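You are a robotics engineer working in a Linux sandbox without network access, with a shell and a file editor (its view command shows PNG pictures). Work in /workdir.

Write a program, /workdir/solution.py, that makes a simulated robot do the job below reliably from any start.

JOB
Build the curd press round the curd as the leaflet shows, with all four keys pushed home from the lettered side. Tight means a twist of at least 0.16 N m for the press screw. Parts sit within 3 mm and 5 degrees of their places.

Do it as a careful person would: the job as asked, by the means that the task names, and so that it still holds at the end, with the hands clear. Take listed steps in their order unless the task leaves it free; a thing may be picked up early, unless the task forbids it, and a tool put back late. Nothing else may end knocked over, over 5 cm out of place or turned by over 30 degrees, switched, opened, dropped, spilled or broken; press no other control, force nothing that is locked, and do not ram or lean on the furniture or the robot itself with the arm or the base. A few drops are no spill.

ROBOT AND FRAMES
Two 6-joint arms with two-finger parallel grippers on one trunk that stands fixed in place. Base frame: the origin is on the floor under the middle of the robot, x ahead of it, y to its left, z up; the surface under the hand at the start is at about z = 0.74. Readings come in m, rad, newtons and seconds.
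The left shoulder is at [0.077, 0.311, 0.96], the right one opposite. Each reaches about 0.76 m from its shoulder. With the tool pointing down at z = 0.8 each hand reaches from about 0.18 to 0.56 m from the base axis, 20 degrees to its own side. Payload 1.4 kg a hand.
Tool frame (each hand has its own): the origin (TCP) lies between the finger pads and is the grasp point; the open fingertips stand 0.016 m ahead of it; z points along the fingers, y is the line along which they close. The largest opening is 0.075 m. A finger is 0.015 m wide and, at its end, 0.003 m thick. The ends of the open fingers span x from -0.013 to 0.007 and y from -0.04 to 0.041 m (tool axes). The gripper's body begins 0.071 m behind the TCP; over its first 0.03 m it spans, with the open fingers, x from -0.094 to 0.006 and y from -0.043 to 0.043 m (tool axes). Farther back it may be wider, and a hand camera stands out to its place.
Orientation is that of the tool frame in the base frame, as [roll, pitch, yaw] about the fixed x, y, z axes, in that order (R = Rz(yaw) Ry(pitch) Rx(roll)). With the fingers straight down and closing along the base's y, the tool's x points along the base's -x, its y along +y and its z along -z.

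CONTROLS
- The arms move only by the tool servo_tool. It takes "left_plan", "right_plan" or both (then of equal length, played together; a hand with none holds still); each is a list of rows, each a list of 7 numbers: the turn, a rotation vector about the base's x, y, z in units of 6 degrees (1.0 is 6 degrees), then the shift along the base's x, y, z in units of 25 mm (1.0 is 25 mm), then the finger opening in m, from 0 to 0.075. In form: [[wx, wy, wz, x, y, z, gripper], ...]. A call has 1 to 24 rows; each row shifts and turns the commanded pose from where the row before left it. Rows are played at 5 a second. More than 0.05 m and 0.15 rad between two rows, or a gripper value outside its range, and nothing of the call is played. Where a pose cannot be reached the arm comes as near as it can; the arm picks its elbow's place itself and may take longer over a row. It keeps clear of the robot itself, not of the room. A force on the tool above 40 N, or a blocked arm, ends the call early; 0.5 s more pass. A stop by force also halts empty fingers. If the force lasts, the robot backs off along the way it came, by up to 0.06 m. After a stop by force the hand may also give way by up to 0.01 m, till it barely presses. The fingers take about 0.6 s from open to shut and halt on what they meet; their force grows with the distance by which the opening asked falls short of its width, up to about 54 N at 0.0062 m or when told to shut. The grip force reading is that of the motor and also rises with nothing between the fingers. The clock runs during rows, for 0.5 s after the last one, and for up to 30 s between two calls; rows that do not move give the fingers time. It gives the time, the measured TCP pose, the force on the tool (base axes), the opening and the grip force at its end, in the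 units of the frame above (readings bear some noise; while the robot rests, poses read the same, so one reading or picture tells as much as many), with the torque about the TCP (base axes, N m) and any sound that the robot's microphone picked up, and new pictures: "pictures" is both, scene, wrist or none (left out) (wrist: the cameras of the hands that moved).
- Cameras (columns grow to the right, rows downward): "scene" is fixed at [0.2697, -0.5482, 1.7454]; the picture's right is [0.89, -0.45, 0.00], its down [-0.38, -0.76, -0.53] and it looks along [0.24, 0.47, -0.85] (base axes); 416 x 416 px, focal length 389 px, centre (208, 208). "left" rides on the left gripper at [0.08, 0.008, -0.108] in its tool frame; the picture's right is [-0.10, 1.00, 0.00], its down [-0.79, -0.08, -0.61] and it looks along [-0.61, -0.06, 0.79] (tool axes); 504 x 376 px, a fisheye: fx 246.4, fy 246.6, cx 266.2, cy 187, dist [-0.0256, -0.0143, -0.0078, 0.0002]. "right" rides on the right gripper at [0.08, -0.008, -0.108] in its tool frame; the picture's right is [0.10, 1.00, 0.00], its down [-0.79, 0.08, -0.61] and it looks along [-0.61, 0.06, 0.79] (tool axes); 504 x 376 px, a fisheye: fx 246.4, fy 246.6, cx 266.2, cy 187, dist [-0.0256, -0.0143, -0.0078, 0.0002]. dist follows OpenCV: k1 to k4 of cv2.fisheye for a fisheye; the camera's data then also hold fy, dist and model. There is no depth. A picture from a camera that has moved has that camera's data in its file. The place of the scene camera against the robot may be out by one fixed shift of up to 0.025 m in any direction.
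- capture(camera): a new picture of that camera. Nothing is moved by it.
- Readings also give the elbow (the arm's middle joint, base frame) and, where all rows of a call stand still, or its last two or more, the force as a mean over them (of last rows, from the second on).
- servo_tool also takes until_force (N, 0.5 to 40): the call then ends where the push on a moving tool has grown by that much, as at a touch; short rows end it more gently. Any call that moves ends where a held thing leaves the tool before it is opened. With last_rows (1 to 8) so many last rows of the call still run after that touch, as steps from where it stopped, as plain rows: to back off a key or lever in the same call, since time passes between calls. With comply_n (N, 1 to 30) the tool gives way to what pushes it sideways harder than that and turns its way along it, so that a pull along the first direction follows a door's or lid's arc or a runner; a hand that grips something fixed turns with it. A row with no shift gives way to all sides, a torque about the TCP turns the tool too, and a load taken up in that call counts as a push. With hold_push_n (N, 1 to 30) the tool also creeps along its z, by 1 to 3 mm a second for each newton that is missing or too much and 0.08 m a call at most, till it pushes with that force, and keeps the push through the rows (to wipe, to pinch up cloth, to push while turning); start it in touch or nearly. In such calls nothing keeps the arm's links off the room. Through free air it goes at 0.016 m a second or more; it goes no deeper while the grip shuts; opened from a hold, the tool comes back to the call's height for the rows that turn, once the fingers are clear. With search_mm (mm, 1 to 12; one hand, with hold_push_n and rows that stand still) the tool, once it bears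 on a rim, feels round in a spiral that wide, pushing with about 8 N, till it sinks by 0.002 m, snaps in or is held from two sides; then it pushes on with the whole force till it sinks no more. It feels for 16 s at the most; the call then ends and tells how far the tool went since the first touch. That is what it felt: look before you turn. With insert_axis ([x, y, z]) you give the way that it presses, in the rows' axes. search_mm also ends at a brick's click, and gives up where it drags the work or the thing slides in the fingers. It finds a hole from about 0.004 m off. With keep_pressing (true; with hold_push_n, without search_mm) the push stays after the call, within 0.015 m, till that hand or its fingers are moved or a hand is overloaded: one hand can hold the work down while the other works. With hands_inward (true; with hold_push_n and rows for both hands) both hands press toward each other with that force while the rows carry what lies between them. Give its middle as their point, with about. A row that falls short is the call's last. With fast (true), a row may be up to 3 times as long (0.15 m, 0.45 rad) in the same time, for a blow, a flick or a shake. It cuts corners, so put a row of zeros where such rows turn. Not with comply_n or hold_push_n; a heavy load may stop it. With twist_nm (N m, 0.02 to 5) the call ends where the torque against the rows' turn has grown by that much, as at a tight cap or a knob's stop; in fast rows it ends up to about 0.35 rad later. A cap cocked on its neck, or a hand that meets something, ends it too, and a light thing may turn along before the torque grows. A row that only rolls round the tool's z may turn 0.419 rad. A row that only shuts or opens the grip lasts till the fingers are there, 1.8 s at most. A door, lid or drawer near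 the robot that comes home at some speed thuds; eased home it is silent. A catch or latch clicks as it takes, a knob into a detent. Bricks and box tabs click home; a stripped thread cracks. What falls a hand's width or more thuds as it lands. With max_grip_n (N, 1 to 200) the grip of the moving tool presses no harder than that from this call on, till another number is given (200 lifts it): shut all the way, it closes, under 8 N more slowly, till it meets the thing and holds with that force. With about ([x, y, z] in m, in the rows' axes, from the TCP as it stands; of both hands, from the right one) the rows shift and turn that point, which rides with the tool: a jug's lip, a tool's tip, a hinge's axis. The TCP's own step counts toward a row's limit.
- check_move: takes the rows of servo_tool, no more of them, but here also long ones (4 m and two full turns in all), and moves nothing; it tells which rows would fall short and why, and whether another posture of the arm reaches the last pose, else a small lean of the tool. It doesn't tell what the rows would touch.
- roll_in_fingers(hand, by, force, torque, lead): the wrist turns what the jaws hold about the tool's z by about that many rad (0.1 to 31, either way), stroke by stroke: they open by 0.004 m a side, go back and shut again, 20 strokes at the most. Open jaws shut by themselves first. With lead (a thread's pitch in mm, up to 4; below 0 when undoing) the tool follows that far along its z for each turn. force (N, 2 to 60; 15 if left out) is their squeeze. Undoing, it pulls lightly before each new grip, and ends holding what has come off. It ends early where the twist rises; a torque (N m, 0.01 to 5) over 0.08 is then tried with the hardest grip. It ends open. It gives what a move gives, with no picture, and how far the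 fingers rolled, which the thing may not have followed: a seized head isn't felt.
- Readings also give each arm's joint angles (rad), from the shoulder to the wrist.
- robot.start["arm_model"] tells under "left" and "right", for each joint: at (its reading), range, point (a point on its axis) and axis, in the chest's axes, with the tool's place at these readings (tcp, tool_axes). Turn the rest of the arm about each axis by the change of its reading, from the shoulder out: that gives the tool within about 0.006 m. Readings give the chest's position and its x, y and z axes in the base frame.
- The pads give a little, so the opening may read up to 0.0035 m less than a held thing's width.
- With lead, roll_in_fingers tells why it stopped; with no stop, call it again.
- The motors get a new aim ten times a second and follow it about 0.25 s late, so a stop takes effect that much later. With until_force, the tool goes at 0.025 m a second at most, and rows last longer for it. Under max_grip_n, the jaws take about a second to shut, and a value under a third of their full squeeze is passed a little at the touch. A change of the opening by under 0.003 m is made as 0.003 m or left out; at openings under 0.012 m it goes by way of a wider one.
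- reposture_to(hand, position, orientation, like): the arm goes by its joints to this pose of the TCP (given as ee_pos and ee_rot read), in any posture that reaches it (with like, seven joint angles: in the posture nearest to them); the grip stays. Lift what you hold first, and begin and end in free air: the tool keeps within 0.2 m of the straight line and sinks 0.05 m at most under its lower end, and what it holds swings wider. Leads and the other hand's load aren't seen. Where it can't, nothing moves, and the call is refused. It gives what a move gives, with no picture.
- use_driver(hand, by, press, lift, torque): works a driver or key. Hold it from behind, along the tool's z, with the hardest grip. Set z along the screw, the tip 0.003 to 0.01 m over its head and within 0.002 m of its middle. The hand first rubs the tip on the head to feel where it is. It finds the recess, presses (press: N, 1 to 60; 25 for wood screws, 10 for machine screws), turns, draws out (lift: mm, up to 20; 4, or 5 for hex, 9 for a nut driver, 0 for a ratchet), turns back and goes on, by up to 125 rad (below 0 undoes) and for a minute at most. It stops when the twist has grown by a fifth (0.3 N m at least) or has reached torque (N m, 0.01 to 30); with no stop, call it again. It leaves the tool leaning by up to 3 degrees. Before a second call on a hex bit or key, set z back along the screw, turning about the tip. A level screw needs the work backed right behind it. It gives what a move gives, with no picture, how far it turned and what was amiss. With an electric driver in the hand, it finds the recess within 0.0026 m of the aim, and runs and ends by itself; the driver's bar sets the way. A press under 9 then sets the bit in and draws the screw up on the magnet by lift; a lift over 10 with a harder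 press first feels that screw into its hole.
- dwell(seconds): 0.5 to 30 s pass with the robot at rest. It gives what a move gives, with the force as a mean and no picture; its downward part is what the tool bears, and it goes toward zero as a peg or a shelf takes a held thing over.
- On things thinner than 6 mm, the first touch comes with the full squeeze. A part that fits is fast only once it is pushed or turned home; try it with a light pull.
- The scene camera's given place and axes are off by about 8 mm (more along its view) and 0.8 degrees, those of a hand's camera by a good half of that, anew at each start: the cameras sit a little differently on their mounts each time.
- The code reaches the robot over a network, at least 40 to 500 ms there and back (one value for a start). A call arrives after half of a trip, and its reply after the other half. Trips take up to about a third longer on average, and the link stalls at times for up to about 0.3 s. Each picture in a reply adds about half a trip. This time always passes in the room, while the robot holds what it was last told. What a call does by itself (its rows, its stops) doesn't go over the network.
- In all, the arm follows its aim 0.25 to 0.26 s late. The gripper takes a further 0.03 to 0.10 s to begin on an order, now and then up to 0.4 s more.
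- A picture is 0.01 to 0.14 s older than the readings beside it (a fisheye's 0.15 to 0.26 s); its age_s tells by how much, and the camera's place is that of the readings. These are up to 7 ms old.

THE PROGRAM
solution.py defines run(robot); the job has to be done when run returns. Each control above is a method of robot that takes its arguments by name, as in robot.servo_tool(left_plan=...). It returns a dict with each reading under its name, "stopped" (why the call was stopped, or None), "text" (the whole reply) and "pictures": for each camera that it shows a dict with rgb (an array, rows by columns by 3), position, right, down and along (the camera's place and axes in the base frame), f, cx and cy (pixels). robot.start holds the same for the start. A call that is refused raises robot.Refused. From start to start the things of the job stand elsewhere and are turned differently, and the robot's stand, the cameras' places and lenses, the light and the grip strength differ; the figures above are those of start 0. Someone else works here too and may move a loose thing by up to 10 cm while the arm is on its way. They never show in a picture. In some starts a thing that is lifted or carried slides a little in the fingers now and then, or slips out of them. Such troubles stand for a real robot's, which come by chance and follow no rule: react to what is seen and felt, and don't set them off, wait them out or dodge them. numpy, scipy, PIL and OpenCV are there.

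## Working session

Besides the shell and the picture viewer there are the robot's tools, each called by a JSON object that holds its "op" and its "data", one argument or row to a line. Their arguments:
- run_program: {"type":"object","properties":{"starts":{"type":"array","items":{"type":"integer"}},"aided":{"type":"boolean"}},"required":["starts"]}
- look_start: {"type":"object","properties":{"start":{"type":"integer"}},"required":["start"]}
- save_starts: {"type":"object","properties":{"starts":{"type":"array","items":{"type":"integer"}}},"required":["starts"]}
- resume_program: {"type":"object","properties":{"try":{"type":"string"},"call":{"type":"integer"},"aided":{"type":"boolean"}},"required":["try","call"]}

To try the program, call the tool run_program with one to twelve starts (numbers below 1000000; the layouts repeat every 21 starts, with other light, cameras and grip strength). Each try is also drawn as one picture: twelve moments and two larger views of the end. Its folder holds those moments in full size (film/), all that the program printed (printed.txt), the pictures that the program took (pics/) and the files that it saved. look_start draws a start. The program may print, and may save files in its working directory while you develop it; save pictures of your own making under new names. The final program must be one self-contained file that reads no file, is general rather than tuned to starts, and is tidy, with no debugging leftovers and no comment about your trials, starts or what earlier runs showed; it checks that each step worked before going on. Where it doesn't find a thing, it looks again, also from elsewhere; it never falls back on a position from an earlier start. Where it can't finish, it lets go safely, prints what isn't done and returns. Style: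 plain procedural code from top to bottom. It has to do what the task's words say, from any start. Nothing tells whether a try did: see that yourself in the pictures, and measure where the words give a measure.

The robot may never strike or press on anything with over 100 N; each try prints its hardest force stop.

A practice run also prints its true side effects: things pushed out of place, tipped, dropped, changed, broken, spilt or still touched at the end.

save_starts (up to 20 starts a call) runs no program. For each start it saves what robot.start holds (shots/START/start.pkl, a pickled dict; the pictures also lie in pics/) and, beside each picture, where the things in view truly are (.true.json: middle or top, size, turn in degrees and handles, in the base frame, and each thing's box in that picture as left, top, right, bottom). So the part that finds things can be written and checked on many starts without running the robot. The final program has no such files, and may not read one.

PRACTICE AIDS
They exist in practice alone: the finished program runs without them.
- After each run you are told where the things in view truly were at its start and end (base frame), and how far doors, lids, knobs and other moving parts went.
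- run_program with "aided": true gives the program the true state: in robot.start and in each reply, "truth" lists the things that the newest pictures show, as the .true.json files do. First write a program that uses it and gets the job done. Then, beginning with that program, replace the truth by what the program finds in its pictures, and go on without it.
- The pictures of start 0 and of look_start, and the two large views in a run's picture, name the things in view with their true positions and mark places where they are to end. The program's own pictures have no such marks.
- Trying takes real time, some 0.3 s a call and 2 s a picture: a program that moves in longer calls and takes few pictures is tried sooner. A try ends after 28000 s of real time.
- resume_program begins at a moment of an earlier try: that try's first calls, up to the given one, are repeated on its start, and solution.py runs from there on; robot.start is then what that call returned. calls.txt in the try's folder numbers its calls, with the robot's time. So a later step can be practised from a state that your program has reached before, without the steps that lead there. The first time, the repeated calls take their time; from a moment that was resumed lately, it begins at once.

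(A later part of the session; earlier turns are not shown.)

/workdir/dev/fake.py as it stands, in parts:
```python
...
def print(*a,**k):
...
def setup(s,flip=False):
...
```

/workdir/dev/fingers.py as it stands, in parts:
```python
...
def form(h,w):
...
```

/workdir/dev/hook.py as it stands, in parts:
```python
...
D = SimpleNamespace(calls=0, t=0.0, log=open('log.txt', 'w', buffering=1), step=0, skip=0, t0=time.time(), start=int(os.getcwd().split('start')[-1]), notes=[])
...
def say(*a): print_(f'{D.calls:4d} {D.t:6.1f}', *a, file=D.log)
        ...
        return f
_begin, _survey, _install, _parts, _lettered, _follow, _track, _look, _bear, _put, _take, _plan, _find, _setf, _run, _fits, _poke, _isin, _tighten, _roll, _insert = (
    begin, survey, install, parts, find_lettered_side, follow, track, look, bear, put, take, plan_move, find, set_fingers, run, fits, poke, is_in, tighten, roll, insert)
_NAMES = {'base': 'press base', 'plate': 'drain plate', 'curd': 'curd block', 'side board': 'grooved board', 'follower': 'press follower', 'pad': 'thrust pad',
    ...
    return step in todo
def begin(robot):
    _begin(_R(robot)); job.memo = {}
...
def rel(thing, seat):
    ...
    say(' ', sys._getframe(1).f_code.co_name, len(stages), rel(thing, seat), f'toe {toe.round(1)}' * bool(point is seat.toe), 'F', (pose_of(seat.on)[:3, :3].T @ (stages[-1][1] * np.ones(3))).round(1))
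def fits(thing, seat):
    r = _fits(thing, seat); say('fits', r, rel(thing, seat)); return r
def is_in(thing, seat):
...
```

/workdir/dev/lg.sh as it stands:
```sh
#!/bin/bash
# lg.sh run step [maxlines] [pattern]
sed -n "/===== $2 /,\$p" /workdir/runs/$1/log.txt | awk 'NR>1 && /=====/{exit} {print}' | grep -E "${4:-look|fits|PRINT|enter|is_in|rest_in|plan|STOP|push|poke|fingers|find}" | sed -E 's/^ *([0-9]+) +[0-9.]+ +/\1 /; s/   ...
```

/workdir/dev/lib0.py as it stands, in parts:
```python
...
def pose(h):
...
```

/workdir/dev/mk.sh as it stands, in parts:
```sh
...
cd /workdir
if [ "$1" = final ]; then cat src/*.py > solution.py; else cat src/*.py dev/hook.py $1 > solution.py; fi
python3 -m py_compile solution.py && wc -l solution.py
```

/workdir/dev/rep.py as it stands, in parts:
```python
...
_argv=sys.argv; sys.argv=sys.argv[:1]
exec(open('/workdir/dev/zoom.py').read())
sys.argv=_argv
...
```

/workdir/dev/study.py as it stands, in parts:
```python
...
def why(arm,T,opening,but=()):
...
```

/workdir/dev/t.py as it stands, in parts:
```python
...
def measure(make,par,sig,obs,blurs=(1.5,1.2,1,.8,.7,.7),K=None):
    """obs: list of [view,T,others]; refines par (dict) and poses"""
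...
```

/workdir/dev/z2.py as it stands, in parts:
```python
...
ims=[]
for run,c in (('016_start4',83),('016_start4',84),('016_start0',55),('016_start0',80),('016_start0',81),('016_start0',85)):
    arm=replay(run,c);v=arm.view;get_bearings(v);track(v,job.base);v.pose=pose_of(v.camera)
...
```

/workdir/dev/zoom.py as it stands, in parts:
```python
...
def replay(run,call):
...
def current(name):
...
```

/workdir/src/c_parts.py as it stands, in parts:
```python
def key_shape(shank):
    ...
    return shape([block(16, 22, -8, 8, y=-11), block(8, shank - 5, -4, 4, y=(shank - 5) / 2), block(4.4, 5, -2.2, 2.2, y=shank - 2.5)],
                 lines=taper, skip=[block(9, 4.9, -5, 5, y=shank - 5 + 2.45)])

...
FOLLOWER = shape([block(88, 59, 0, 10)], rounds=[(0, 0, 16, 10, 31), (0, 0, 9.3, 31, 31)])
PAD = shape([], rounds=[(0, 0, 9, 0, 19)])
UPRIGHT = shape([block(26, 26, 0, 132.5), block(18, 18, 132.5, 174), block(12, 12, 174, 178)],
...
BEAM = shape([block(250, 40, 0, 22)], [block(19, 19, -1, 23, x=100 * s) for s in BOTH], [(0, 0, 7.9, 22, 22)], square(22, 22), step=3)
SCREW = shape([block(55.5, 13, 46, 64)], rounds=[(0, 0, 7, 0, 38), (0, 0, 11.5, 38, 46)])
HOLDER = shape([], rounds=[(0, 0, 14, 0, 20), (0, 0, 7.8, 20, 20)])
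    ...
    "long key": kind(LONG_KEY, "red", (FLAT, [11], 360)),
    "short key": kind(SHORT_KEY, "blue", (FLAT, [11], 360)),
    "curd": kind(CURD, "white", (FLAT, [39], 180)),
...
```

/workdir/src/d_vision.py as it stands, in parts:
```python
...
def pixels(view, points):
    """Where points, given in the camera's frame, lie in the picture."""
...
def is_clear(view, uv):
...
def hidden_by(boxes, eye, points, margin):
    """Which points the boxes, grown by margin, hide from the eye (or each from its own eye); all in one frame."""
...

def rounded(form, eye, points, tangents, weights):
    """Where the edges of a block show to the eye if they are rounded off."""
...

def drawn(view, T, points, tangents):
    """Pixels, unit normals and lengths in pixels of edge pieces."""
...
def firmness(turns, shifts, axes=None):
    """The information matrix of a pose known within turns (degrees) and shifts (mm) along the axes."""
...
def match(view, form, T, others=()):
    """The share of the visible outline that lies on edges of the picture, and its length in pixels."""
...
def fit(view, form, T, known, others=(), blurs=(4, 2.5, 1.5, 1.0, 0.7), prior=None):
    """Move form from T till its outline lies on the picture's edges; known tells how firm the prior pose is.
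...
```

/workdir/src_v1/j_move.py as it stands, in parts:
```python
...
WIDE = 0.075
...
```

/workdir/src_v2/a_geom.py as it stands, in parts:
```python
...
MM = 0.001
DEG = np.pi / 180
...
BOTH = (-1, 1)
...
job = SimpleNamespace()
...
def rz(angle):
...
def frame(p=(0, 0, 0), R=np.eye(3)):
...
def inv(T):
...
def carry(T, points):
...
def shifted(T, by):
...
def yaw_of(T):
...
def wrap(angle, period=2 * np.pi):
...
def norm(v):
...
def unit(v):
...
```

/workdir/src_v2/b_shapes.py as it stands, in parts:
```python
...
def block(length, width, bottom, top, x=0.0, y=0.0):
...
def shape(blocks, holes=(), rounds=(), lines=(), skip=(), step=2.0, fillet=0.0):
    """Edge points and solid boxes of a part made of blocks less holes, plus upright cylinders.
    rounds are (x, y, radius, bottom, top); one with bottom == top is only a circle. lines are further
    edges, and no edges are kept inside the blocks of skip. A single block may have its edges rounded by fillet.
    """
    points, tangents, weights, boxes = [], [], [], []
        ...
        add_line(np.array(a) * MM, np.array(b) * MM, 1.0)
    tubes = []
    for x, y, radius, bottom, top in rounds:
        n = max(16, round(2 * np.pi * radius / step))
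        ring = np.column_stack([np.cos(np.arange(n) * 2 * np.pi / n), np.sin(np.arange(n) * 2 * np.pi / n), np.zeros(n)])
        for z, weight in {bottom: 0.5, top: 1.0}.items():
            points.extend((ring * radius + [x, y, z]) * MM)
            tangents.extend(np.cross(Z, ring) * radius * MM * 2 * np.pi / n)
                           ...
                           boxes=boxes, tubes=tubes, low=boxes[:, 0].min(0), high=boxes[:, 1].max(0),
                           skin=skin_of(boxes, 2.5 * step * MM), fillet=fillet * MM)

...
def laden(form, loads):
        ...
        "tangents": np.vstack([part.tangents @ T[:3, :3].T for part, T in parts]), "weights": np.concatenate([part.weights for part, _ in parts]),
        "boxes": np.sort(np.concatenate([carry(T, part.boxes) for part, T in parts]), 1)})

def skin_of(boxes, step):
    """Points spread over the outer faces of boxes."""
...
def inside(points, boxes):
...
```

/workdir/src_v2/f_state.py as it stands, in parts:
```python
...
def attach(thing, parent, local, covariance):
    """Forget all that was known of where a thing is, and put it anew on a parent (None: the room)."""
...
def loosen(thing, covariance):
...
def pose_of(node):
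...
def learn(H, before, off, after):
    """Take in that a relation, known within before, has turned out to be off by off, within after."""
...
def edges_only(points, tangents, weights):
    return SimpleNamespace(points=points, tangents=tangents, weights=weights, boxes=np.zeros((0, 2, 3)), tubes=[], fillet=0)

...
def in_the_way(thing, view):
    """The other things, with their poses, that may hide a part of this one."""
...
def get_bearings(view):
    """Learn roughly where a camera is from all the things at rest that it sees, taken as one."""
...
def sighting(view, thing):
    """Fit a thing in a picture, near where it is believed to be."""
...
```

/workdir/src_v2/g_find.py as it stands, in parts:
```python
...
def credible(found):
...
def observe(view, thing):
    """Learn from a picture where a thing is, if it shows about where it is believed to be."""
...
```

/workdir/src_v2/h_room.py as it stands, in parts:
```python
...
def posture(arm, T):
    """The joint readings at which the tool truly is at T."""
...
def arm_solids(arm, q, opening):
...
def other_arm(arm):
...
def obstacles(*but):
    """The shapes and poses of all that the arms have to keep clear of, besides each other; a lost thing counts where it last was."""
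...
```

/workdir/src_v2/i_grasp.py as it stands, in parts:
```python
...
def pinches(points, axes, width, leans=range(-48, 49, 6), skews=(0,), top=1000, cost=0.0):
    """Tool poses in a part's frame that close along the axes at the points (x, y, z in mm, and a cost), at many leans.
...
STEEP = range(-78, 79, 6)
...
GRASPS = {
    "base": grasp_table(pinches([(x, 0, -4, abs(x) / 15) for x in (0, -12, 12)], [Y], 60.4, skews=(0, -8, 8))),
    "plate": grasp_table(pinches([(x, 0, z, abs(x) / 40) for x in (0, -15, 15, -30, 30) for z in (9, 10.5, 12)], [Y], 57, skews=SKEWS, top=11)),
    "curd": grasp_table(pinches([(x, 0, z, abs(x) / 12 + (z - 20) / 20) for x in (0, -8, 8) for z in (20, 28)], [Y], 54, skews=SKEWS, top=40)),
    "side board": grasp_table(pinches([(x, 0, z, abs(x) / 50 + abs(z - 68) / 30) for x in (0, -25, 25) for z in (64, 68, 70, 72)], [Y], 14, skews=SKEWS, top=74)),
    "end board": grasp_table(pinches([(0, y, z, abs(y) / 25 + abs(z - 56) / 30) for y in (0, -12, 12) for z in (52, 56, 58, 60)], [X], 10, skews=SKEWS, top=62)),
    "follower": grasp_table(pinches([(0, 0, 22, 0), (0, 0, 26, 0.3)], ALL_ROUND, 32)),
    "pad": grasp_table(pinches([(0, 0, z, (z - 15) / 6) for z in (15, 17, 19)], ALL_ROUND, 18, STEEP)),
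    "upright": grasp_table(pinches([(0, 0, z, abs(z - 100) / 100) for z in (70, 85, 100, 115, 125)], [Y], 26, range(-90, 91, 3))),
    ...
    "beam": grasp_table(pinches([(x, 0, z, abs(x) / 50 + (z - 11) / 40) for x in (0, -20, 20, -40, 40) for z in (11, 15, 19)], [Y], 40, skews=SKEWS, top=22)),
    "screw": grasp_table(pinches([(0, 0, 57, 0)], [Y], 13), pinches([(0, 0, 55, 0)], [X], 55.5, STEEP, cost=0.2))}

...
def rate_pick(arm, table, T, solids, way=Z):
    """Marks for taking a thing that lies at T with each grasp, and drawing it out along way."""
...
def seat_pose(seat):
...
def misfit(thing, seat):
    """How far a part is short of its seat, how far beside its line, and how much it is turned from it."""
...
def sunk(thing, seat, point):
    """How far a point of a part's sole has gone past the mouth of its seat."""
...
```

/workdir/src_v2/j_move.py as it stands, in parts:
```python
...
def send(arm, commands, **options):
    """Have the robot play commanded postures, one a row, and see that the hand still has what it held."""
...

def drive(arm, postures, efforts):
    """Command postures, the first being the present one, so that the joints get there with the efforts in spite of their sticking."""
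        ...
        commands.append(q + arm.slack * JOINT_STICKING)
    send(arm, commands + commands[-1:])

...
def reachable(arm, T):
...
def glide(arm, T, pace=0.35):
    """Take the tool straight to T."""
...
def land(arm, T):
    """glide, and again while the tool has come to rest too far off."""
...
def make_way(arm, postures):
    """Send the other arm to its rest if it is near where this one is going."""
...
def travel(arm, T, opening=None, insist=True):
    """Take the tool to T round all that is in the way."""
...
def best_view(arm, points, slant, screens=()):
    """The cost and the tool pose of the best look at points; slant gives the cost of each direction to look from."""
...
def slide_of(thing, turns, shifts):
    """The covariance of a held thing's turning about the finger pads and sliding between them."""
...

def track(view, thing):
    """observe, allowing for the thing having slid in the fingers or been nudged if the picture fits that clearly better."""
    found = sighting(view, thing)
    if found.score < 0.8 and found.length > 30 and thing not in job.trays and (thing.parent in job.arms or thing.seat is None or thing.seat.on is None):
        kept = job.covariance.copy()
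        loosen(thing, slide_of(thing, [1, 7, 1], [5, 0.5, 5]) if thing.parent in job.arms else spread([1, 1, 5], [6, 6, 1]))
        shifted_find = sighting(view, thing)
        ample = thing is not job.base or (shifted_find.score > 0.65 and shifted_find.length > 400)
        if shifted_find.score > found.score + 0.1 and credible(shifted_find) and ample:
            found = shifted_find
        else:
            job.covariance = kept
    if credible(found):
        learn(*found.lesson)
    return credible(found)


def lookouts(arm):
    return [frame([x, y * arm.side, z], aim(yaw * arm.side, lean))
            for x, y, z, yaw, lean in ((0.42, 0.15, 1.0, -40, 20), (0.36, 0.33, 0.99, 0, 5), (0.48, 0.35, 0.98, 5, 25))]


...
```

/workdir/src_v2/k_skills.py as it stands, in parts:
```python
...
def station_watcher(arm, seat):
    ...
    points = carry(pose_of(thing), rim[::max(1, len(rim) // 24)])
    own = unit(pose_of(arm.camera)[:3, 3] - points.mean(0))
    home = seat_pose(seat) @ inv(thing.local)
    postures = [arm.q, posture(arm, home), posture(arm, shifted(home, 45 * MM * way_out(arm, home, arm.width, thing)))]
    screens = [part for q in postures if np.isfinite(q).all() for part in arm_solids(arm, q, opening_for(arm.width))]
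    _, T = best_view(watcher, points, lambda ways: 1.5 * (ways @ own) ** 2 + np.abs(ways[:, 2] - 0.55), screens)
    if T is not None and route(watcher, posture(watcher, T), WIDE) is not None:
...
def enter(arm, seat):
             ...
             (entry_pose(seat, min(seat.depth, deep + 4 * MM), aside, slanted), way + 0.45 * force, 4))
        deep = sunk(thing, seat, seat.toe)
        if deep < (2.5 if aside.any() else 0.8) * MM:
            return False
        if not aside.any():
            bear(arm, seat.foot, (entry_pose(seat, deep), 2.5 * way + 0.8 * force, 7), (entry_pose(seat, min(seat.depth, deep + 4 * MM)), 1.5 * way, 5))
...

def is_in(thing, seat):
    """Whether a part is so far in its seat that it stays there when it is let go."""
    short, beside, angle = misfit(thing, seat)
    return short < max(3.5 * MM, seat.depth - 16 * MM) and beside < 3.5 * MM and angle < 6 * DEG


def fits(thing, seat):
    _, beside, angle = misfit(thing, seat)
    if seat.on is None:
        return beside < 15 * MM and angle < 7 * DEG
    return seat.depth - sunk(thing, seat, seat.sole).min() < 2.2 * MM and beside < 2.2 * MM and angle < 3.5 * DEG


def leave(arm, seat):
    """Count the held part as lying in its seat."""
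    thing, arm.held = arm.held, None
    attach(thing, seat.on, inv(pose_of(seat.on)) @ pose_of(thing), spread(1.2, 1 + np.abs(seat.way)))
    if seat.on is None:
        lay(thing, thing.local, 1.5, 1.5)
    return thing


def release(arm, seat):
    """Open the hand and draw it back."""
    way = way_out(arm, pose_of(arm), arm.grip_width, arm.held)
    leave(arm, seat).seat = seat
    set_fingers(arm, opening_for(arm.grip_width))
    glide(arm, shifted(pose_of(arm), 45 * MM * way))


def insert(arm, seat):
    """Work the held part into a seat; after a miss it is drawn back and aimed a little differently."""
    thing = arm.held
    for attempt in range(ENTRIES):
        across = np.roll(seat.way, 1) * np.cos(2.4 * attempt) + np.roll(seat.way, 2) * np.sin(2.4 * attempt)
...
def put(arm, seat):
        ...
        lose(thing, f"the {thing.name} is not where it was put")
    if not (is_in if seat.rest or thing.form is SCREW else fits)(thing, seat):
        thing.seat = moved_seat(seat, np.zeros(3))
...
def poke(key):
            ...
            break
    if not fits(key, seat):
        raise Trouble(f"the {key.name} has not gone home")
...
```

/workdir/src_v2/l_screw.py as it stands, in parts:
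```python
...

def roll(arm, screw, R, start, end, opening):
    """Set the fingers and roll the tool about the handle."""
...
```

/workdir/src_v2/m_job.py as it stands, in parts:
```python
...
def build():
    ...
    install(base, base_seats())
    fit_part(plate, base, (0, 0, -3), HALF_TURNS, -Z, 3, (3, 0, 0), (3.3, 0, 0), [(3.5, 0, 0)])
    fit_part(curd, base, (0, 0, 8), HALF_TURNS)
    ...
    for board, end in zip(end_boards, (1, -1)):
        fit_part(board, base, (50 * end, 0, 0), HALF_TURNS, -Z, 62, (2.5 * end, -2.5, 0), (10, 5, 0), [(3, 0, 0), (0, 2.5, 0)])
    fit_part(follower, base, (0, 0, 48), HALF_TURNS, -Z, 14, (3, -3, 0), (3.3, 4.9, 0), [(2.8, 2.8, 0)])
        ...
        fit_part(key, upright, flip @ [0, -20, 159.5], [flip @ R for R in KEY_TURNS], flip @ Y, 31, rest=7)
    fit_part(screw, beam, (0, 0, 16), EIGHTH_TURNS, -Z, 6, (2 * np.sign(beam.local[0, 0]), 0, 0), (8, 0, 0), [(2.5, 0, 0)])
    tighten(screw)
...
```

View /workdir/tmp/a.png

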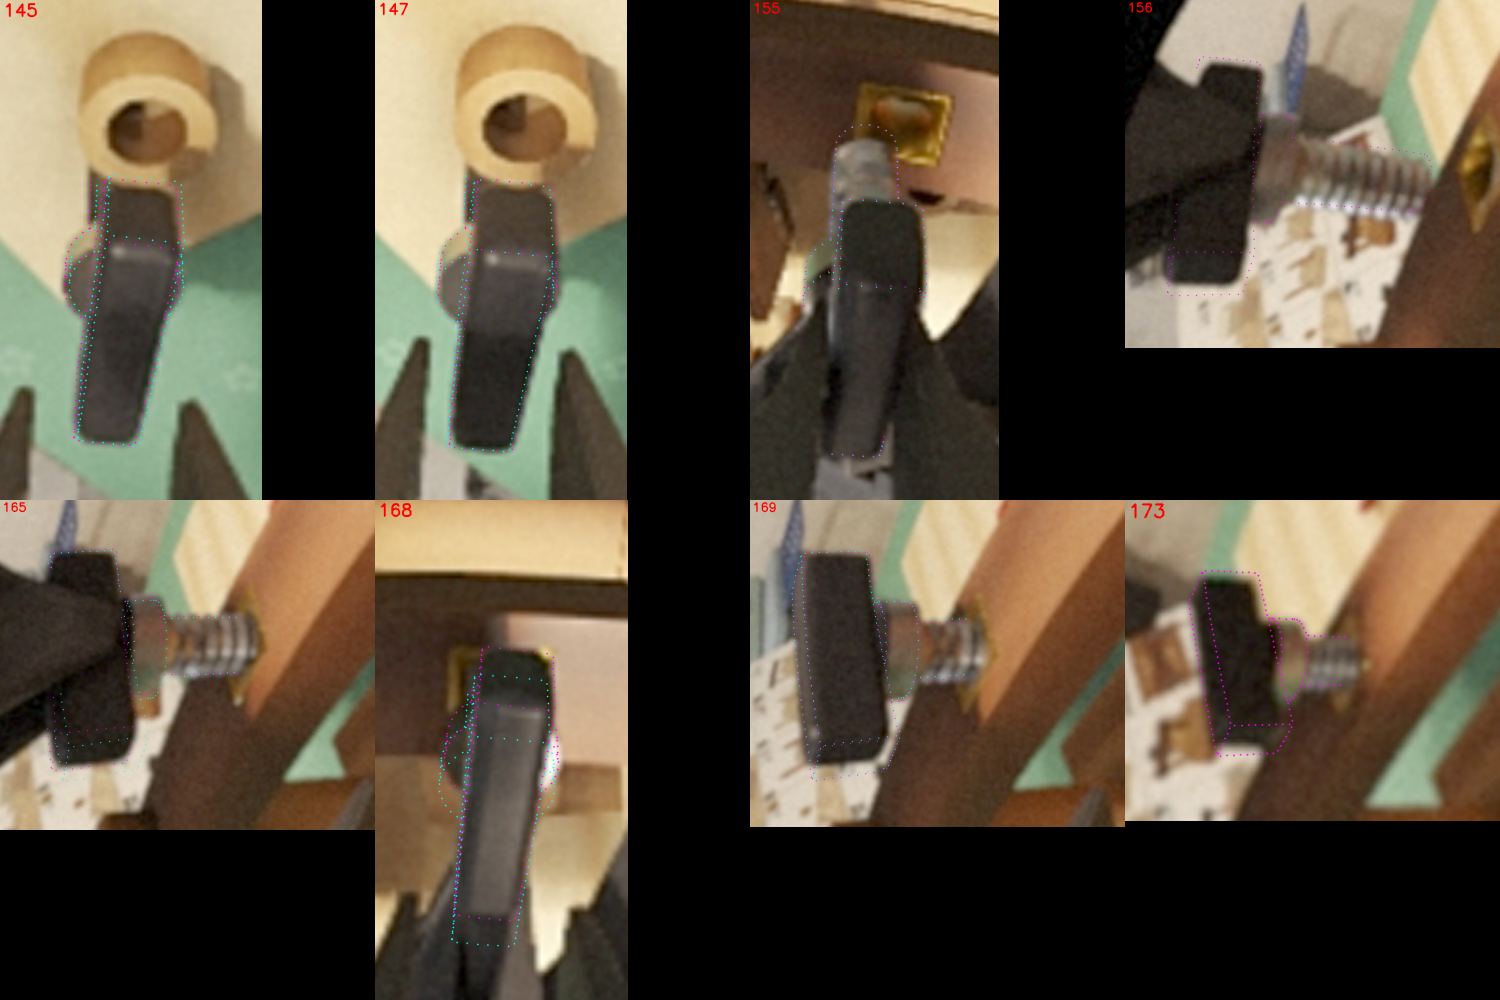

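```bash
cd /workdir; python3 - <<'EOF'
p='src/b_shapes.py';s=open(p).read()
s=s.replace('''    edges, and no edges are kept inside the blocks of skip. A single block may have its edges rounded by fillet.
''','''    edges, and no edges are kept inside the blocks of skip. The outer edges are rounded by fillet.
''')
s=s.replace('''    tubes = []
    for x, y, radius, bottom, top in rounds:''','''    diagonals = np.array(list(itertools.product(BOTH, repeat=3)))
    filled = inside(np.reshape(points, (-1, 1, 3)) + 0.02 * MM * diagonals, boxes)
    outward, tubes = list(-(filled @ diagonals) / 2 * (filled.sum(1) == 2)[:, None]), []
    for x, y, radius, bottom, top in rounds:''')
s=s.replace('''        for z, weight in {bottom: 0.5, top: 1.0}.items():
''','''        for z, (weight, face) in {bottom: (0.5, -Z), top: (1.0, Z)}.items():
            outward.extend(ring + face)
''')
s=s.replace("skin=skin_of(boxes, 2.5 * step * MM), fillet=fillet * MM)","skin=skin_of(boxes, 2.5 * step * MM), bevels=np.array(outward)[keep] * fillet * MM)")
s=s.replace('''        "boxes": np.sort(''','''        "bevels": np.vstack([part.bevels @ T[:3, :3].T for part, T in parts]), "boxes": np.sort(''')
open(p,'w').write(s)
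p='src/d_vision.py';s=open(p).read()
old=s[s.index("def rounded("):s.index("def drawn(")]
new='''def rounded(eye, points, tangents, weights, bevels):
    """Where edges show to the eye if they are rounded off; bevels lead from the middle of the rounding to the sharp edge."""
    core, outward = points - bevels, unit(bevels)
    rim = unit(np.cross(tangents, core - eye))
    facing = (rim * outward).sum(1, keepdims=True)
    contour = (np.abs(facing) > 0.63) | ~bevels.any(1, keepdims=True)
    return core + norm(bevels)[:, None] / 2 ** 0.5 * np.where(contour, rim * np.sign(facing), outward), tangents, weights * np.where(contour[:, 0], 1, 0.15)


def outline(view, form, T, others=(), margin=1.0 * MM):
    """The edge points of form at T that view can see: points and tangents in form's frame, and weights."""
    eye = carry(inv(T), view.pose[:3, 3])
    pieces = [(form.points, form.tangents, form.weights, form.bevels)]
    for x, y, radius, bottom, top in form.tubes:
        bearing = np.arctan2(eye[1] - y, eye[0] - x)
        spread = np.arccos(min(1.0, radius / np.hypot(eye[0] - x, eye[1] - y)))
        n = max(2, round((top - bottom) / (2 * MM)))
        for a in (bearing - spread, bearing + spread):
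            flank = [[x + radius * np.cos(a), y + radius * np.sin(a), bottom + (top - bottom) * (i + 0.5) / n] for i in range(n)]
            pieces.append((flank, [Z * (top - bottom) / n] * n, np.ones(n), np.zeros((n, 3))))
    points, tangents, weights, bevels = map(np.concatenate, zip(*pieces))
    seen = np.flatnonzero(is_clear(view, pixels(view, carry(inv(view.pose) @ T, points))))
    seen = seen[~hidden_by(form.boxes, eye, points[seen], -0.1 * MM)]
    for other, place in others:
        into = inv(place) @ T
        bounds = np.array([[other.low, other.high]])
        near = seen[hidden_by(bounds, carry(into, eye), carry(into, points[seen]), margin)]
        if len(near):
            seen = np.setdiff1d(seen, near[hidden_by(other.boxes, carry(into, eye), carry(into, points[near]), margin)])
    edges = points[seen], tangents[seen], weights[seen]
    return rounded(eye, *edges, bevels[seen]) if bevels.any() else edges


'''
s=s.replace(old,new)
open(p,'w').write(s)
p='src/f_state.py';s=open(p).read()
s=s.replace("boxes=np.zeros((0, 2, 3)), tubes=[], fillet=0)","bevels=0 * points, boxes=np.zeros((0, 2, 3)), tubes=[])")
open(p,'w').write(s)
EOF
cat > dev/ms.py <<'EOF'
import sys
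_argv=sys.argv; sys.argv=sys.argv[:1]
exec(open('/workdir/dev/zoom.py').read())
sys.argv=_argv
import subprocess
def gather(runs,steps,name,n=14):
    obs=[]
    for run in runs:
        for step in steps:
            calls=[int(l.split()[0]) for l in subprocess.run(['/workdir/dev/lg.sh',run,str(step),'200','look'],capture_output=True,text=True).stdout.split('\n') if l and name[:5] in l and name[:6]+'!' not in l and name+'!' not in l][:n]
            for c in calls:
                arm=replay(run,c);v=arm.view;t=current(name);get_bearings(v)
                for o in [job.base]+job.built: track(v,o)
                f=sighting(v,t);oth=in_the_way(t,v)
                if f.score>.45 and f.length>50: obs.append([v,f.pose,oth])
    print(name,len(obs));return obs
which=sys.argv[1]
if which=='screw':
    obs=gather(['016_start6','016_start7'],[17,18],'screw')
    for r in (0.01,1.5,2.5):
        mk=lambda L,W,h0,top,rs,rc,c0: shape([block(L,W,h0,top)],rounds=[(0,0,rs,0,c0),(0,0,rc,c0,h0)],fillet=r,step=2.1)
        O=[list(o) for o in obs];par=measure(mk,dict(L=55.8,W=13.5,h0=46,top=64,rs=7,rc=11.6,c0=38),dict(L=1,W=1,h0=1,rs=.7,rc=.7,c0=1),O,K=firmness(2,1.5))
        print(r,np.mean([match(v,mk(**par),T,o)[0] for v,T,o in O]))
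if which=='key':
    obs=gather(['016_start5'],[15,16],'short key')
    for r in (0.01,1,1.6):
        def mk(H,L,S,N):
            taper = [((S/2 * a, N - 5, S/2 * b), (2.2 * a, N, 2.2 * b)) for a in BOTH for b in BOTH]
            return shape([block(H, L, -H/2, H/2, y=-L/2), block(S, N - 5, -S/2, S/2, y=(N - 5) / 2), block(4.4, 5, -2.2, 2.2, y=N - 2.5)],lines=taper, skip=[block(9, 4.9, -5, 5, y=N - 5 + 2.45)],fillet=r,step=2.1)
        O=[list(o) for o in obs];par=measure(mk,dict(H=16,L=22,S=8,N=42),dict(L=1,S=.5,N=1),O,K=firmness(2,1.5))
        print(r,np.mean([match(v,mk(**par),T,o)[0] for v,T,o in O]))
if which=='pad':
    obs=gather(['016_start0'],[9],'pad')
    for r in (0.01,1,2,3):
        mk=lambda R,H: shape([],rounds=[(0,0,R,0,H)],fillet=r,step=2.05)
        O=[list(o) for o in obs];par=measure(mk,dict(R=9,H=19),dict(H=.7),O,K=firmness(2,3))
        print(r,np.mean([match(v,mk(**par),T,o)[0] for v,T,o in O]),[round(float(norm(v.pose[:3,3]-T[:3,3])/MM),1) for v,T,o in O])
EOF
(python3 dev/ms.py screw > tmp/o0.txt 2>&1 &  (python3 dev/ms.py key; python3 dev/ms.py pad) > tmp/o1.txt 2>&1; wait); tail -8 tmp/o0.txt; tail -18 tmp/o1.txt
```

```text
screw 21
{'L': (56.55, 0.2), 'W': (12.89, 0.06), 'h0': (46.36, 0.06), 'rs': (7.29, 0.04), 'rc': (12.07, 0.05), 'c0': (37.52, 0.09)}
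0.01 0.6847058227747499
{'L': (56.6, 0.2), 'W': (12.94, 0.06), 'h0': (46.02, 0.06), 'rs': (7.21, 0.04), 'rc': (12.08, 0.05), 'c0': (37.1, 0.09)}
1.5 0.6998616361580955
{'L': (56.37, 0.19), 'W': (12.97, 0.06), 'h0': (45.71, 0.06), 'rs': (7.14, 0.03), 'rc': (12.05, 0.05), 'c0': (36.88, 0.09)}
2.5 0.7018363169872041
short key 24
{'L': (21.04, 0.11), 'S': (8.2, 0.07), 'N': (43.05, 0.34)}
0.01 0.7983910068302075
{'L': (21.33, 0.11), 'S': (8.18, 0.07), 'N': (42.64, 0.37)}
1 0.7798125162875879
{'L': (21.51, 0.11), 'S': (8.2, 0.07), 'N': (42.46, 0.38)}
1.6 0.7731460665487478
pad 6
{'H': (18.94, 0.46)}
0.01 0.8782487472370994 [205.5, 185.6, 158.6, 155.5, 147.3, 194.6]
{'H': (19.06, 0.46)}
1 0.8626202771586985 [204.3, 183.7, 154.6, 151.5, 143.9, 193.5]
{'H': (19.16, 0.45)}
2 0.874224523742126 [205.2, 182.5, 150.6, 147.8, 140.4, 192.5]
{'H': (19.3, 0.45)}
3 0.8660276620685529 [205.0, 181.5, 146.8, 144.0, 137.0, 191.4]
```

```bash
cd /workdir; grep -h "slipped\|not where it was\|otherwise" runs/01[0-6]_*/log.txt | cut -c13-100 | sort | uniq -c; python3 - <<'EOF'
def sub(p,*pairs):
    s=open(p).read()
    for a,b in pairs:
        assert s.count(a)==1,(p,a,s.count(a))
        s=s.replace(a,b)
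    open(p,'w').write(s)
sub('src/c_parts.py',
 ("skip=[block(9, 4.9, -5, 5, y=shank - 5 + 2.45)])","skip=[block(9, 4.9, -5, 5, y=shank - 5 + 2.45)], fillet=1)"),
 ("PAD = shape([], rounds=[(0, 0, 9, 0, 19)])","PAD = shape([], rounds=[(0, 0, 9, 0, 19)], fillet=1.6)"),
 ("SCREW = shape([block(55.5, 13, 46, 64)], rounds=[(0, 0, 7, 0, 38), (0, 0, 11.5, 38, 46)])","SCREW = shape([block(56, 13.4, 46, 64)], rounds=[(0, 0, 7.1, 0, 37.5), (0, 0, 12, 37.5, 46)], fillet=2)"))
sub('src/i_grasp.py',
 ("ALL_ROUND, 18, STEEP)),","ALL_ROUND, 18, STEEP), pinches([(0, 0, 9.5, 0.5)], [Z], 19, range(0, 360, 8))),"),
 ("[Y], 13), pinches([(0, 0, 55, 0)], [X], 55.5, STEEP, cost=0.2))}","[Y], 14), pinches([(0, 0, 55, 0)], [X], 56, STEEP, cost=0.2))}"))
s=open('src/j_move.py').read()
old=s[s.index("def track("):s.index("def lookouts(")]
new='''def track(view, thing):
    """observe, allowing for the thing having slid in the fingers or been nudged if the picture fits that clearly better."""
    found = sighting(view, thing)
    if (found.score < 0.8 or found.strain > 20) and found.length > 30 and thing not in (*job.trays, *job.built):
        kept = job.covariance.copy()
        if thing.parent in job.arms:
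            loosen(thing, slide_of(thing, [1, 7, 1], [5, 0.7, 5]))
        else:
            loosen(thing, spread(4, 4) if thing.seat and thing.seat.on else spread([1, 1, 5], [6, 6, 1.5]))
        other = sighting(view, thing)
        ample = thing is not job.base or (other.score > 0.65 and other.length > 400)
        if other.score - 0.004 * other.strain > found.score - 0.004 * found.strain + 0.1 and credible(other) and ample:
            found = other
        else:
            job.covariance = kept
    if credible(found):
        learn(*found.lesson)
    return credible(found)


'''
sub('src/j_move.py',(old,new))
s=open('src/k_skills.py').read()
old=s[s.index("def is_in("):s.index("def leave(")]
new='''def is_in(thing, seat):
    """Whether a part is so far in its seat that it stays there when it is let go."""
    short, beside, angle = misfit(thing, seat)
    deep = min(seat.depth - short, 16 * MM)
    return deep >= min(0.55 * seat.depth, 16 * MM) and beside < 2.5 * MM + 0.3 * deep and angle < 8 * DEG


def agreement(thing, T):
    """How well the newest pictures of both hands show a part at T."""
    fits = []
    for arm in job.arms:
        arm.view.pose = pose_of(arm.camera)
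        fits.append(fit(arm.view, thing.form, T, firmness(0.7, 0.5), in_the_way(thing, arm.view), (1.5, 1.0, 0.7)))
    return sum(found.score * found.length for found in fits) / (sum(found.length for found in fits) + 20)


def sits(thing, seat):
    """Whether a part that was let go sits in its seat, as far as the pictures tell."""
    short, beside, angle = misfit(thing, seat)
    if seat.on is None:
        return beside < 15 * MM and angle < 7 * DEG
    if seat.rest or thing.form is SCREW:
        return is_in(thing, seat)
    if seat.depth - sunk(thing, seat, seat.sole).min() > 1.9 * MM or beside > 2 * MM or angle > 3 * DEG:
        margin = np.interp(abs(short) + beside, [5 * MM, 15 * MM], [-0.02, 0.08])
        if agreement(thing, seat_pose(seat)) < max(0.45, agreement(thing, pose_of(thing)) + margin):
            return False
    attach(thing, seat.on, seat.local, spread(1, 1.2 if thing.name in SQUASHES else 0.5))
    for arm in job.arms:
        observe(arm.view, thing)
    return True


'''
sub('src/k_skills.py',(old,new),
 ('''    own = unit(pose_of(arm.camera)[:3, 3] - points.mean(0))
''','''    own, closing = unit(pose_of(arm.camera)[:3, 3] - points.mean(0)), pose_of(arm)[:3, 1]
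'''),
 ("lambda ways: 1.5 * (ways @ own) ** 2 + np.abs(ways[:, 2] - 0.55), screens)","lambda ways: (ways @ own) ** 2 + 2 * (1 - np.abs(ways @ closing)) + np.abs(ways[:, 2] - 0.55), screens)"),
 ('''        deep = sunk(thing, seat, seat.toe)
        if deep < (2.5 if aside.any() else 0.8) * MM:
''','''        deep = sunk(thing, seat, seat.toe)
        overshoot = (carry(pose_of(thing), seat.toe) - carry(seat_pose(seat), seat.toe)) @ unit(force)
        if deep < (2.5 if aside.any() else 0.8) * MM or overshoot > 7.5 * MM:
'''),
 ("    if not (is_in if seat.rest or thing.form is SCREW else fits)(thing, seat):","    if not sits(thing, seat):"),
 ("    if not fits(key, seat):","    if not sits(key, seat):"))
sub('src/m_job.py',
 ("HALF_TURNS, -Z, 3, (3, 0, 0), (3.3, 0, 0), [(3.5, 0, 0)])","HALF_TURNS, -Z, 3, (3, -2.5, 0), (2.8, 4, 0), [(2.6, 2.6, 0)])"),
 ("[(3, 0, 0), (0, 2.5, 0)])","[(3, 0, 0), (0, 2, 0)])"),
 ("(0, 0, 16), EIGHTH_TURNS, -Z, 6,","(0, 0, 3), EIGHTH_TURNS, -Z, 19,"))
EOF
cat dev/study.py | head -70; cat dev/fake.py | head -80
```

```text
      1 PRINT The press is not finished: the base is not where it was
      2 PRINT Trying again: the base is not where it was
      1 PRINT Trying again: the base lies otherwise than was thought
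      1 PRINT Trying again: the beam is not where it was
      3 PRINT Trying again: the curd is not where it was
      1 PRINT Trying again: the follower is not where it was
      2 PRINT Trying again: the plate is not where it was
exec(open('/workdir/dev/det.py').read().split('def detect_all')[0])
def world(s):
    S=survey(s);fresh(S[0]);job.trays=[];by={}
    for n,T,tilt in truth_poses(S):
        t=add_thing(NAME[n]);t.local=T;t.lost=False;t.tilt=tilt;by.setdefault(t.name,[]).append(t)
        if 'tray' in t.name: job.trays.append(t)
    for t in job.things:
        if t.name in('curd','plate','follower','beam') and t.tilt>2: t.local=settled(t,t.local)[0]
        if 'key' in t.name: t.local=frame(carry(t.local,middle_of(t.form)),job.trays[1].local[:3,:3]@rz(-np.pi/2))@frame(-middle_of(t.form))
    return by
H2=[rz(0),rz(np.pi)];H4=[rz(k*np.pi/2) for k in range(4)];K4=[ry(k*np.pi/2) for k in range(4)]
def steps(by):
    o=lambda n:sorted(by[n],key=lambda t:t.local[0,3]) if n in by else []
    L=[(by['plate'][0],[((0,0,-3),R) for R in H2],-Z,3),(by['curd'][0],[((0,0,8),R) for R in H2],-Z,5)]
    L+=[(o('side board')[0],[((0,-37.4,-12),H2[0])],-Z,12),(o('side board')[1],[((0,37.4,-12),H2[1])],-Z,12)]
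    L+=[(t,[((50*s,0,0),R) for R in H2],-Z,62) for t,s in zip(o('end board'),(1,-1))]
    L+=[(by['follower'][0],[((0,0,48),R) for R in H2],-Z,14)]
    L+=[(t,[((0,0,71),rz(a)) for a in np.arange(0,6.28,np.pi/2)],-Z,8) for t in o('pad')]
    L+=[(t,[((100*s,0,-32),R) for R in H2],-Z,32) for t,s in zip(o('upright'),(1,-1))]
    for t,s in zip(o('long key'),(1,-1)):
        L+=[(t,[((100*s,-65-30,-18.7),R) for R in K4],Y,58),(t,[((100*s,-65,-18.7),R) for R in K4],Y,15)]
    L+=[(by['beam'][0],[((0,0,100.5),R) for R in H2],-Z,46)]
    L+=[(t,[((100*s,-20,127.5),R) for R in K4],Y,31) for t,s in zip(o('short key'),(1,-1))]
    return L
def trial(s,x,y,yaw,only=None,verbose=False):
    by=world(s);base=by['base'][0];out=[]
    for dy in sorted(np.arange(-.1,.1,.005),key=abs):
        B=frame([x,y+dy,.785],rz(yaw*DEG))
        if clearance(carry(B,BASE.points[::5])[None]+.005*Z,0,[(t.form,t.local) for t in job.things if t is not base],.03)[0]>.0049 and clearance(carry(B,BASE.points[::5])[None]+.02*Z,0,[(t.form,shifted(t.local,.015*Z)) for t in job.things if t is not base],.03)[0]>.015: break
    base.local=B;out.append(f'y{B[1,3]:.3f}')
    for t,places,way,depth in steps(by):
        seats=[seat_on(base,p,R,way,depth) for p,R in places]
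        msg=t.name[:2]
        for _ in range(3*(only is None or t.name in only)):
            try: P=plan_move(t,seats)
            except Trouble: msg+='X';break
            msg+=f'{P.arm.name[0].upper()}{abs(P.mark):.1f}'
            if verbose:
                T0=t.local@P.grasp.tool[0];T1=seat_pose(P.seat)@P.grasp.gripped[0]
                print(t.name,round(P.mark,2),'pt',np.round(carry(P.grasp.gripped[0],PAD_POINT*Z)/MM),'lean',round(np.arccos(-T0[2,2])/DEG),round(np.arccos(-T1[2,2])/DEG),'camlow',T0[2,0]<0,T1[2,0]<0,T1[:3,3],posture(P.arm,T1).round(2))
            t.local=seat_pose(P.seat)
            if P.seat.final: break
        else: msg+='!'
        if only is None or t.name in only: out.append(msg)
        if msg[-1] in 'X!': t.local=seat_pose(seats[0])
        t.seat=seats[0]
    return out
def why(arm,T,opening,but=()):
    q=posture(arm,T)
    if leeway(q)<0: return f'IK{leeway(q):.2f} {q.round(1)}'
    _,points,U=chain(arm.side,true_joints(arm,q));balls=gripper_balls(opening)
    links=[points[2]+s*(points[3]-points[2]) for s in (0,.25,.5,.75,1)]
    C=carry(pose_of(arm.parent),np.vstack([carry(U,balls[:,:3]),links]));r=np.r_[balls[:,3],[.055]*5]
    names=['table']+[t.name for t in job.things if t.local is not None and t not in but]+['cleat','cleat','trunk','far']
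    R=np.array([clearance(C[:,None],r[:,None],[])]+[clearance(C[:,None],r[:,None],[o]) for o in obstacles(*but)])
    k,i=np.unravel_index(R.argmin(),R.shape)
    return f'lw{leeway(q):.2f} {R.min()/MM:.1f} {names[k]} {(balls[i]/MM).round() if i<len(balls) else "link"}'
# kinematic stand-in for the robot: checks planning and control flow, no pictures
exec(open('/workdir/dev/study.py').read().split('H2=')[0])
class Fake:
    def __init__(s,start):
        s.start=start;s.T={h:read_pose(start,h) for h in HANDS};s.w={h:.075 for h in HANDS};s.t=0;s.calls=0;s.pics=0
    def servo_tool(s,left_plan=None,right_plan=None,**o):
        for h,p in zip(HANDS,(left_plan,right_plan)):
            for r in p or []:
                six=np.array(r[:6])*ROW_UNITS;assert norm(six[:3])<.15 and norm(six[3:])<.05
                s.T[h]=nudged(s.T[h],six);s.w[h]=r[6] if r[6]>0 else s.width;s.t+=.2
        s.t+=.8;s.calls+=1;r={'stopped':None}
        for h in HANDS:
            r[h+'_ee_pos']=s.T[h][:3,3];r[h+'_ee_rot']=Rotation.from_matrix(s.T[h][:3,:3]).as_euler('xyz');r[h+'_gripper_width']=s.w[h]
            r[h+'_contact_force']=r[h+'_ft_torque']=[0,0,0];r[h+'_joint angles']=None
        return r
JOINT_FLEX=JOINT_FLEX*0;JOINT_BACKLASH=JOINT_BACKLASH*0;JOINT_STICKING=JOINT_STICKING*1e-3;JOINT_STIFFNESS=JOINT_STIFFNESS*1e4
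LOG=[]
def look(arm,*things):
    job.robot.pics+=1;return [t for t in things if is_known(t)]
def keyhole_signs(v,b): return [(1,5)]
_take=take
def take(arm,thing,grasp):
    job.robot.width=grasp.width[0];_take(arm,thing,grasp)
_plan=plan_move
def plan_move(thing,seats):
    t0=time.time();P=_plan(thing,seats)
    if thing.parent not in job.arms: LOG.append(f"{thing.name[:2]}{P.arm.name[0].upper()}{abs(P.mark):.1f}"+('' if P.seat in seats else '>'))
    return P
_poke=poke
def poke(key):
    job.robot.width=0;_poke(key);LOG.append('poke')
_bv=best_view
def best_view(arm,points,slant,screens=()):
    c,T=_bv(arm,points,slant,screens)
    if len(screens): LOG.append(f'w{c:.1f}')
    return c,T
_install=install
def install(thing,seats):
    only=os.environ.get('ONLY')
    if only and thing.name not in only.split(','):
        attach(thing,seats[0].on,seats[0].local,np.zeros((6,6)));thing.seat=seats[0];return
    try: _install(thing,seats)
    except Trouble:
        LOG.append('FAIL');attach(thing,seats[0].on,seats[0].local,np.zeros((6,6)));thing.seat=seats[0]
        for a in job.arms: a.held=None
def print(*a,**k):
    if str(a[0]).startswith('Trying'):
        m='['+a[0][14:]+']'
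        if m not in LOG[-3:]: LOG.append(m)
    else: __builtins__.print(*a,**k)
def setup(s,flip=False):
    by=world(s);R=Fake(survey(s)[0]);job.robot=R;job.base=by['base'][0];job.trays.sort(key=lambda t:t.name)
    if flip: job.base.local=job.base.local@frame(R=rz(np.pi))
    for a in job.arms: a.q_seen,a.command,a.opening,a.slack=a.q,a.q,WIDE,np.zeros(6)
    if 'pad' not in by: t=add_thing('pad',1);t.lost=False;t.local=frame([.4,.25,.75])
    if 'screw' not in by: t=add_thing('screw',-1);t.lost=False;t.local=frame([.39,-.35,.7615],rz(1.0)@ON_SIDE)
    return R
if __name__=='__main__':
    for s in map(int,sys.argv[1:]):
        t0=time.time();LOG.clear();R=setup(s%100,s>=100)
        build()
        print(s,' '.join(LOG),f'| {R.t:.0f}s {R.calls}c {R.pics}p cpu{time.time()-t0:.0f}',flush=True)
```

```bash
cd /workdir; cat > dev/sub.py <<'EOF'
def sub(p,*pairs):
    p='/workdir/'+p;s=open(p).read()
    for a,b in pairs:
        assert s.count(a)==1,(p,a,s.count(a))
        s=s.replace(a,b)
    open(p,'w').write(s)
def span(p,a,b=None):
    s=open('/workdir/'+p).read();return s[s.index(a):s.index(b) if b else None]
EOF
python3 - <<'EOF'
exec(open('dev/sub.py').read())
sub('src/j_move.py',("def drive(arm, postures, efforts):","def drive(arm, postures, efforts, **options):"),("    send(arm, commands + commands[-1:])","    send(arm, commands + commands[-1:], **options)"))
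sub('src/l_screw.py',(span('src/l_screw.py','def roll('),'''def roll_of(arm, R):
    """How far the tool is rolled from R."""
    return wrap(yaw_of(R.T @ pose_of(arm)[:3, :3]) - np.pi / 2) + np.pi / 2


def roll(arm, screw, R, end, opening, **options):
    """Set the fingers and roll the tool about the handle; whether it got there.

    The robot stops a call when the loose fingers come off the handle; then the roll is taken up again.
    """
    for _ in range(12):
        start, arm.opening = roll_of(arm, R), opening
        angles = np.r_[[start] * 3 * (abs(opening - arm.width) > 5 * MM), np.linspace(start, end, int(abs(end - start) / 0.145) + 2)[1:]]
        postures = np.vstack([arm.q, reachable(arm, fork_pose(screw, R @ rz(angles)))])
        try:
            drive(arm, postures, 0 * postures, **options)
            return True
        except Trouble as trouble:
            if "left the tool" not in str(trouble):
                return False
    return False


def tighten(screw):
    def height():
        return (inv(pose_of(job.base)) @ pose_of(screw))[2, 3] - 90 * MM

    arm, R = plan_strokes(screw, height() + 4 * MM)
    watcher = other_arm(arm)
    T = fork_pose(screw, R @ rz(handle_roll(screw, R)))
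    make_way(arm, reachable(arm, T)[None])
    travel(arm, shifted(T, 35 * MM * Z), 40 * MM)
    screens = [part for q in posture(arm, fork_pose(screw, R @ rz(np.arange(0, 3.6, 0.5)))) for part in arm_solids(arm, q, WIDE)]
    _, view = best_view(watcher, carry(pose_of(screw), SCREW.points[::20]), lambda ways: 2 * np.abs(ways[:, 2] - 0.3), screens)
    if view is not None:
        travel(watcher, view, WIDE, insist=False)
    inspect(arm, screw, screw.seat)
    start = handle_roll(screw, R)
    land(arm, fork_pose(screw, R @ rz(start)))
    for _ in range(20):
        twist = 0
        while twist < 0.22 and roll_of(arm, R) < np.pi:
            end = min(roll_of(arm, R) + (2 * np.pi if height() > 4 * MM else 20 * DEG), np.pi + PLAY)
            twist = twist_on(arm) if roll(arm, screw, R, end, FORK, twist_nm=0.3) else 0.3
        turned = max(roll_of(arm, R) - PLAY - start, 0)
        screw.local = screw.local @ frame(-turned / (2 * np.pi) * 4 * MM * Z, rz(-turned))
        loosen(screw, spread([0.3, 0.3, 8], [0.2, 0.2, 1]))
        roll(arm, screw, R, roll_of(arm, R) - PLAY, FORK)
        if twist >= 0.22:
            break
        roll(arm, screw, R, 0, WIDE)
        inspect(arm, screw, screw.seat)
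        start = handle_roll(screw, R)
        if height() < -7 * MM:
            break
        if abs(start) > 8 * DEG:
            roll(arm, screw, R, start, WIDE)
    roll(arm, screw, R, roll_of(arm, R), 40 * MM)
    inspect(arm, screw, screw.seat)
    glide(arm, shifted(pose_of(arm), 30 * MM * Z))
'''))
sub('dev/hook.py',
 ("_run, _fits, _poke,","_run, _sits, _poke,"),("run, fits, poke, is_in","run, sits, poke, is_in"),
 ("def fits(thing, seat):\n    r = _fits(thing, seat); say('fits', r, rel(thing, seat)); return r","def sits(thing, seat):\n    b = rel(thing, seat); D.ag = []; r = _sits(thing, seat); say('fits', r, b, np.round(D.ag, 2), '->', rel(thing, seat)); return r\n_agree = agreement\ndef agreement(thing, T):\n    r = _agree(thing, T); D.ag.append(r); return r"),
 (span('dev/hook.py','def roll('),"""def roll(arm, screw, R, end, opening, **o):
    a = roll_of(arm, R); r = _roll(arm, screw, R, end, opening, **o)
    say('roll', round(a / DEG), round(end / DEG), round(roll_of(arm, R) / DEG, 1), r, 'w', round(arm.width / MM, 1), 'twist', round(twist_on(arm), 3), 'ft', D.last[arm.name + '_ft_torque'], 'lag', ((arm.command - arm.q) * 1000).round())
    return r
"""),
 ("def begin(robot):","def plan_move_():\n    pass\ndef begin(robot):"))
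sub('dev/hook.py',("def plan_move_():\n    pass\n",""))
sub('dev/fake.py',("def keyhole_signs","def observe(v,t): pass\ndef keyhole_signs"))
EOF
cat dev/mk.sh; (ONLY=base,pad timeout 500 python3 dev/fake.py 3 1 2 6 > tmp/o0.txt 2>&1 & ONLY=base,pad timeout 500 python3 dev/fake.py 11 12 14 0 > tmp/o1.txt 2>&1; wait); tail -n 8 tmp/o0.txt tmp/o1.txt
```

```text
#!/bin/bash
# dev/mk.sh [final]
cd /workdir
if [ "$1" = final ]; then cat src/*.py > solution.py; else cat src/*.py dev/hook.py $1 > solution.py; fi
python3 -m py_compile solution.py && wc -l solution.py
==> tmp/o0.txt <==
3 baL0.1 paL2.4 w3.3 w4.7 | 405s 158c 59p cpu25
1 baL0.0 paL1.0 w5.8 w4.6 | 391s 155c 59p cpu10
2 baR0.2 paL1.0 w4.4 w4.8 | 321s 134c 47p cpu10
6 baR0.3 [no hand can take the pad to its place] FAIL w5.9 | 379s 147c 50p cpu128

==> tmp/o1.txt <==
11 baL1.3 [no hand can take the pad to its place] FAIL w4.7 | 288s 120c 36p cpu124
12 baL0.5> baL0.0 [no hand can take the pad to its place] FAIL w4.7 | 78s 33c 15p cpu127
14 baL0.5> baL0.0 [no hand can take the pad to its place] FAIL w4.7 | 394s 155c 53p cpu75
0 baL0.0 paL0.5 w5.5 w4.7 | 412s 158c 59p cpu8
```

```bash
cd /workdir; cat > tmp/p.py <<'EOF'
import sys;sys.argv=['x']
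exec(open('/workdir/dev/fake.py').read().split("if __name__")[0])
import collections
for s in (6,11,12,14,3):
    R=setup(s);pad=parts('pad')[0];print(s,(pad.local[:3,3]/MM).round(),pad.local[:3,2].round(2),pad.tilt)
    table=GRASPS['pad'];arm=job.arms[0];tools=pose_of(pad)@table.tool
    for t in job.things:
        if t.name not in('pad','left tray','right tray','base') and t.local[1,3]>0: t.local=None
    m=rate_pick(arm,table,pose_of(pad),obstacles(pad)).max(0);print('  best',m.max(),np.isfinite(m).sum(),np.isfinite(m[table.width>.0185]).sum())
    ok=np.flatnonzero((tools[:,2,2]<-.3)&(np.abs(tools[:,2,1])<.2))
    c=collections.Counter(' '.join(why(arm,tools[i],.027,[pad]).split()[2:3]) if why(arm,tools[i],.027,[pad])[0]=='l' else 'IK' for i in ok[::3]);print('  ',c)
    for i in [i for i in ok if why(arm,tools[i],.027,[pad])[0]=='l'][::12][:6]: print('    ',table.width[i],round(np.arccos(-tools[i,2,2])/DEG),why(arm,tools[i],.027,[pad]))
EOF
python3 tmp/p.py 2>&1 | tail -50
```

```text
6 [632. 167. 749.] [ 1. -0.  0.] 90
  best -inf 0 0
Traceback (most recent call last):
  File "/workdir/tmp/p.py", line 11, in <module>
    c=collections.Counter(' '.join(why(arm,tools[i],.027,[pad]).split()[2:3]) if why(arm,tools[i],.027,[pad])[0]=='l' else 'IK' for i in ok[::3]);print('  ',c)
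  File "/workdir/tmp/p.py", line 11, in <genexpr>
    c=collections.Counter(' '.join(why(arm,tools[i],.027,[pad]).split()[2:3]) if why(arm,tools[i],.027,[pad])[0]=='l' else 'IK' for i in ok[::3]);print('  ',c)
                                                                                 ^^^
NameError: name 'why' is not defined
```

```bash
cd /workdir; sed -i "s|^import collections|import collections;_s=open('/workdir/dev/study.py').read();exec(_s[_s.index('def why'):])|" tmp/p.py; python3 tmp/p.py 2>&1 | tail -50
```

```text
6 [632. 167. 749.] [ 1. -0.  0.] 90
  best -inf 0 0
   Counter({'IK': 34})
11 [632. 271. 749.] [1.   0.03 0.  ] 90
  best -inf 0 0
   Counter({'IK': 34})
12 [557. 194. 749.] [ 1.   -0.09  0.  ] 90
  best -0.48935784211686434 14 14
   Counter({'IK': 28, 'table': 5, 'base': 1})
     0.019 28 lw0.02 0.0 table [  8. -15.  14.   2.]
     0.019 36 lw0.21 -0.5 table [  8. -15.  14.   2.]
14 [622. 351. 749.] [0.98 0.19 0.  ] 90
  best -inf 0 0
   Counter({'IK': 34})
3 [659. 291. 749.] [-1.    0.02  0.  ] 90
  best -1.0617843596586096 11 0
   Counter({'IK': 25, 'table': 7, 'left': 2})
     0.018000000000000002 72 lw0.50 -62.5 table [  87.    0. -117.   28.]
     0.018000000000000002 54 lw0.64 -24.7 left tray [  87.    0. -117.   28.]
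     0.018000000000000002 36 lw0.43 -0.5 table [  8. -15.  14.   2.]
```

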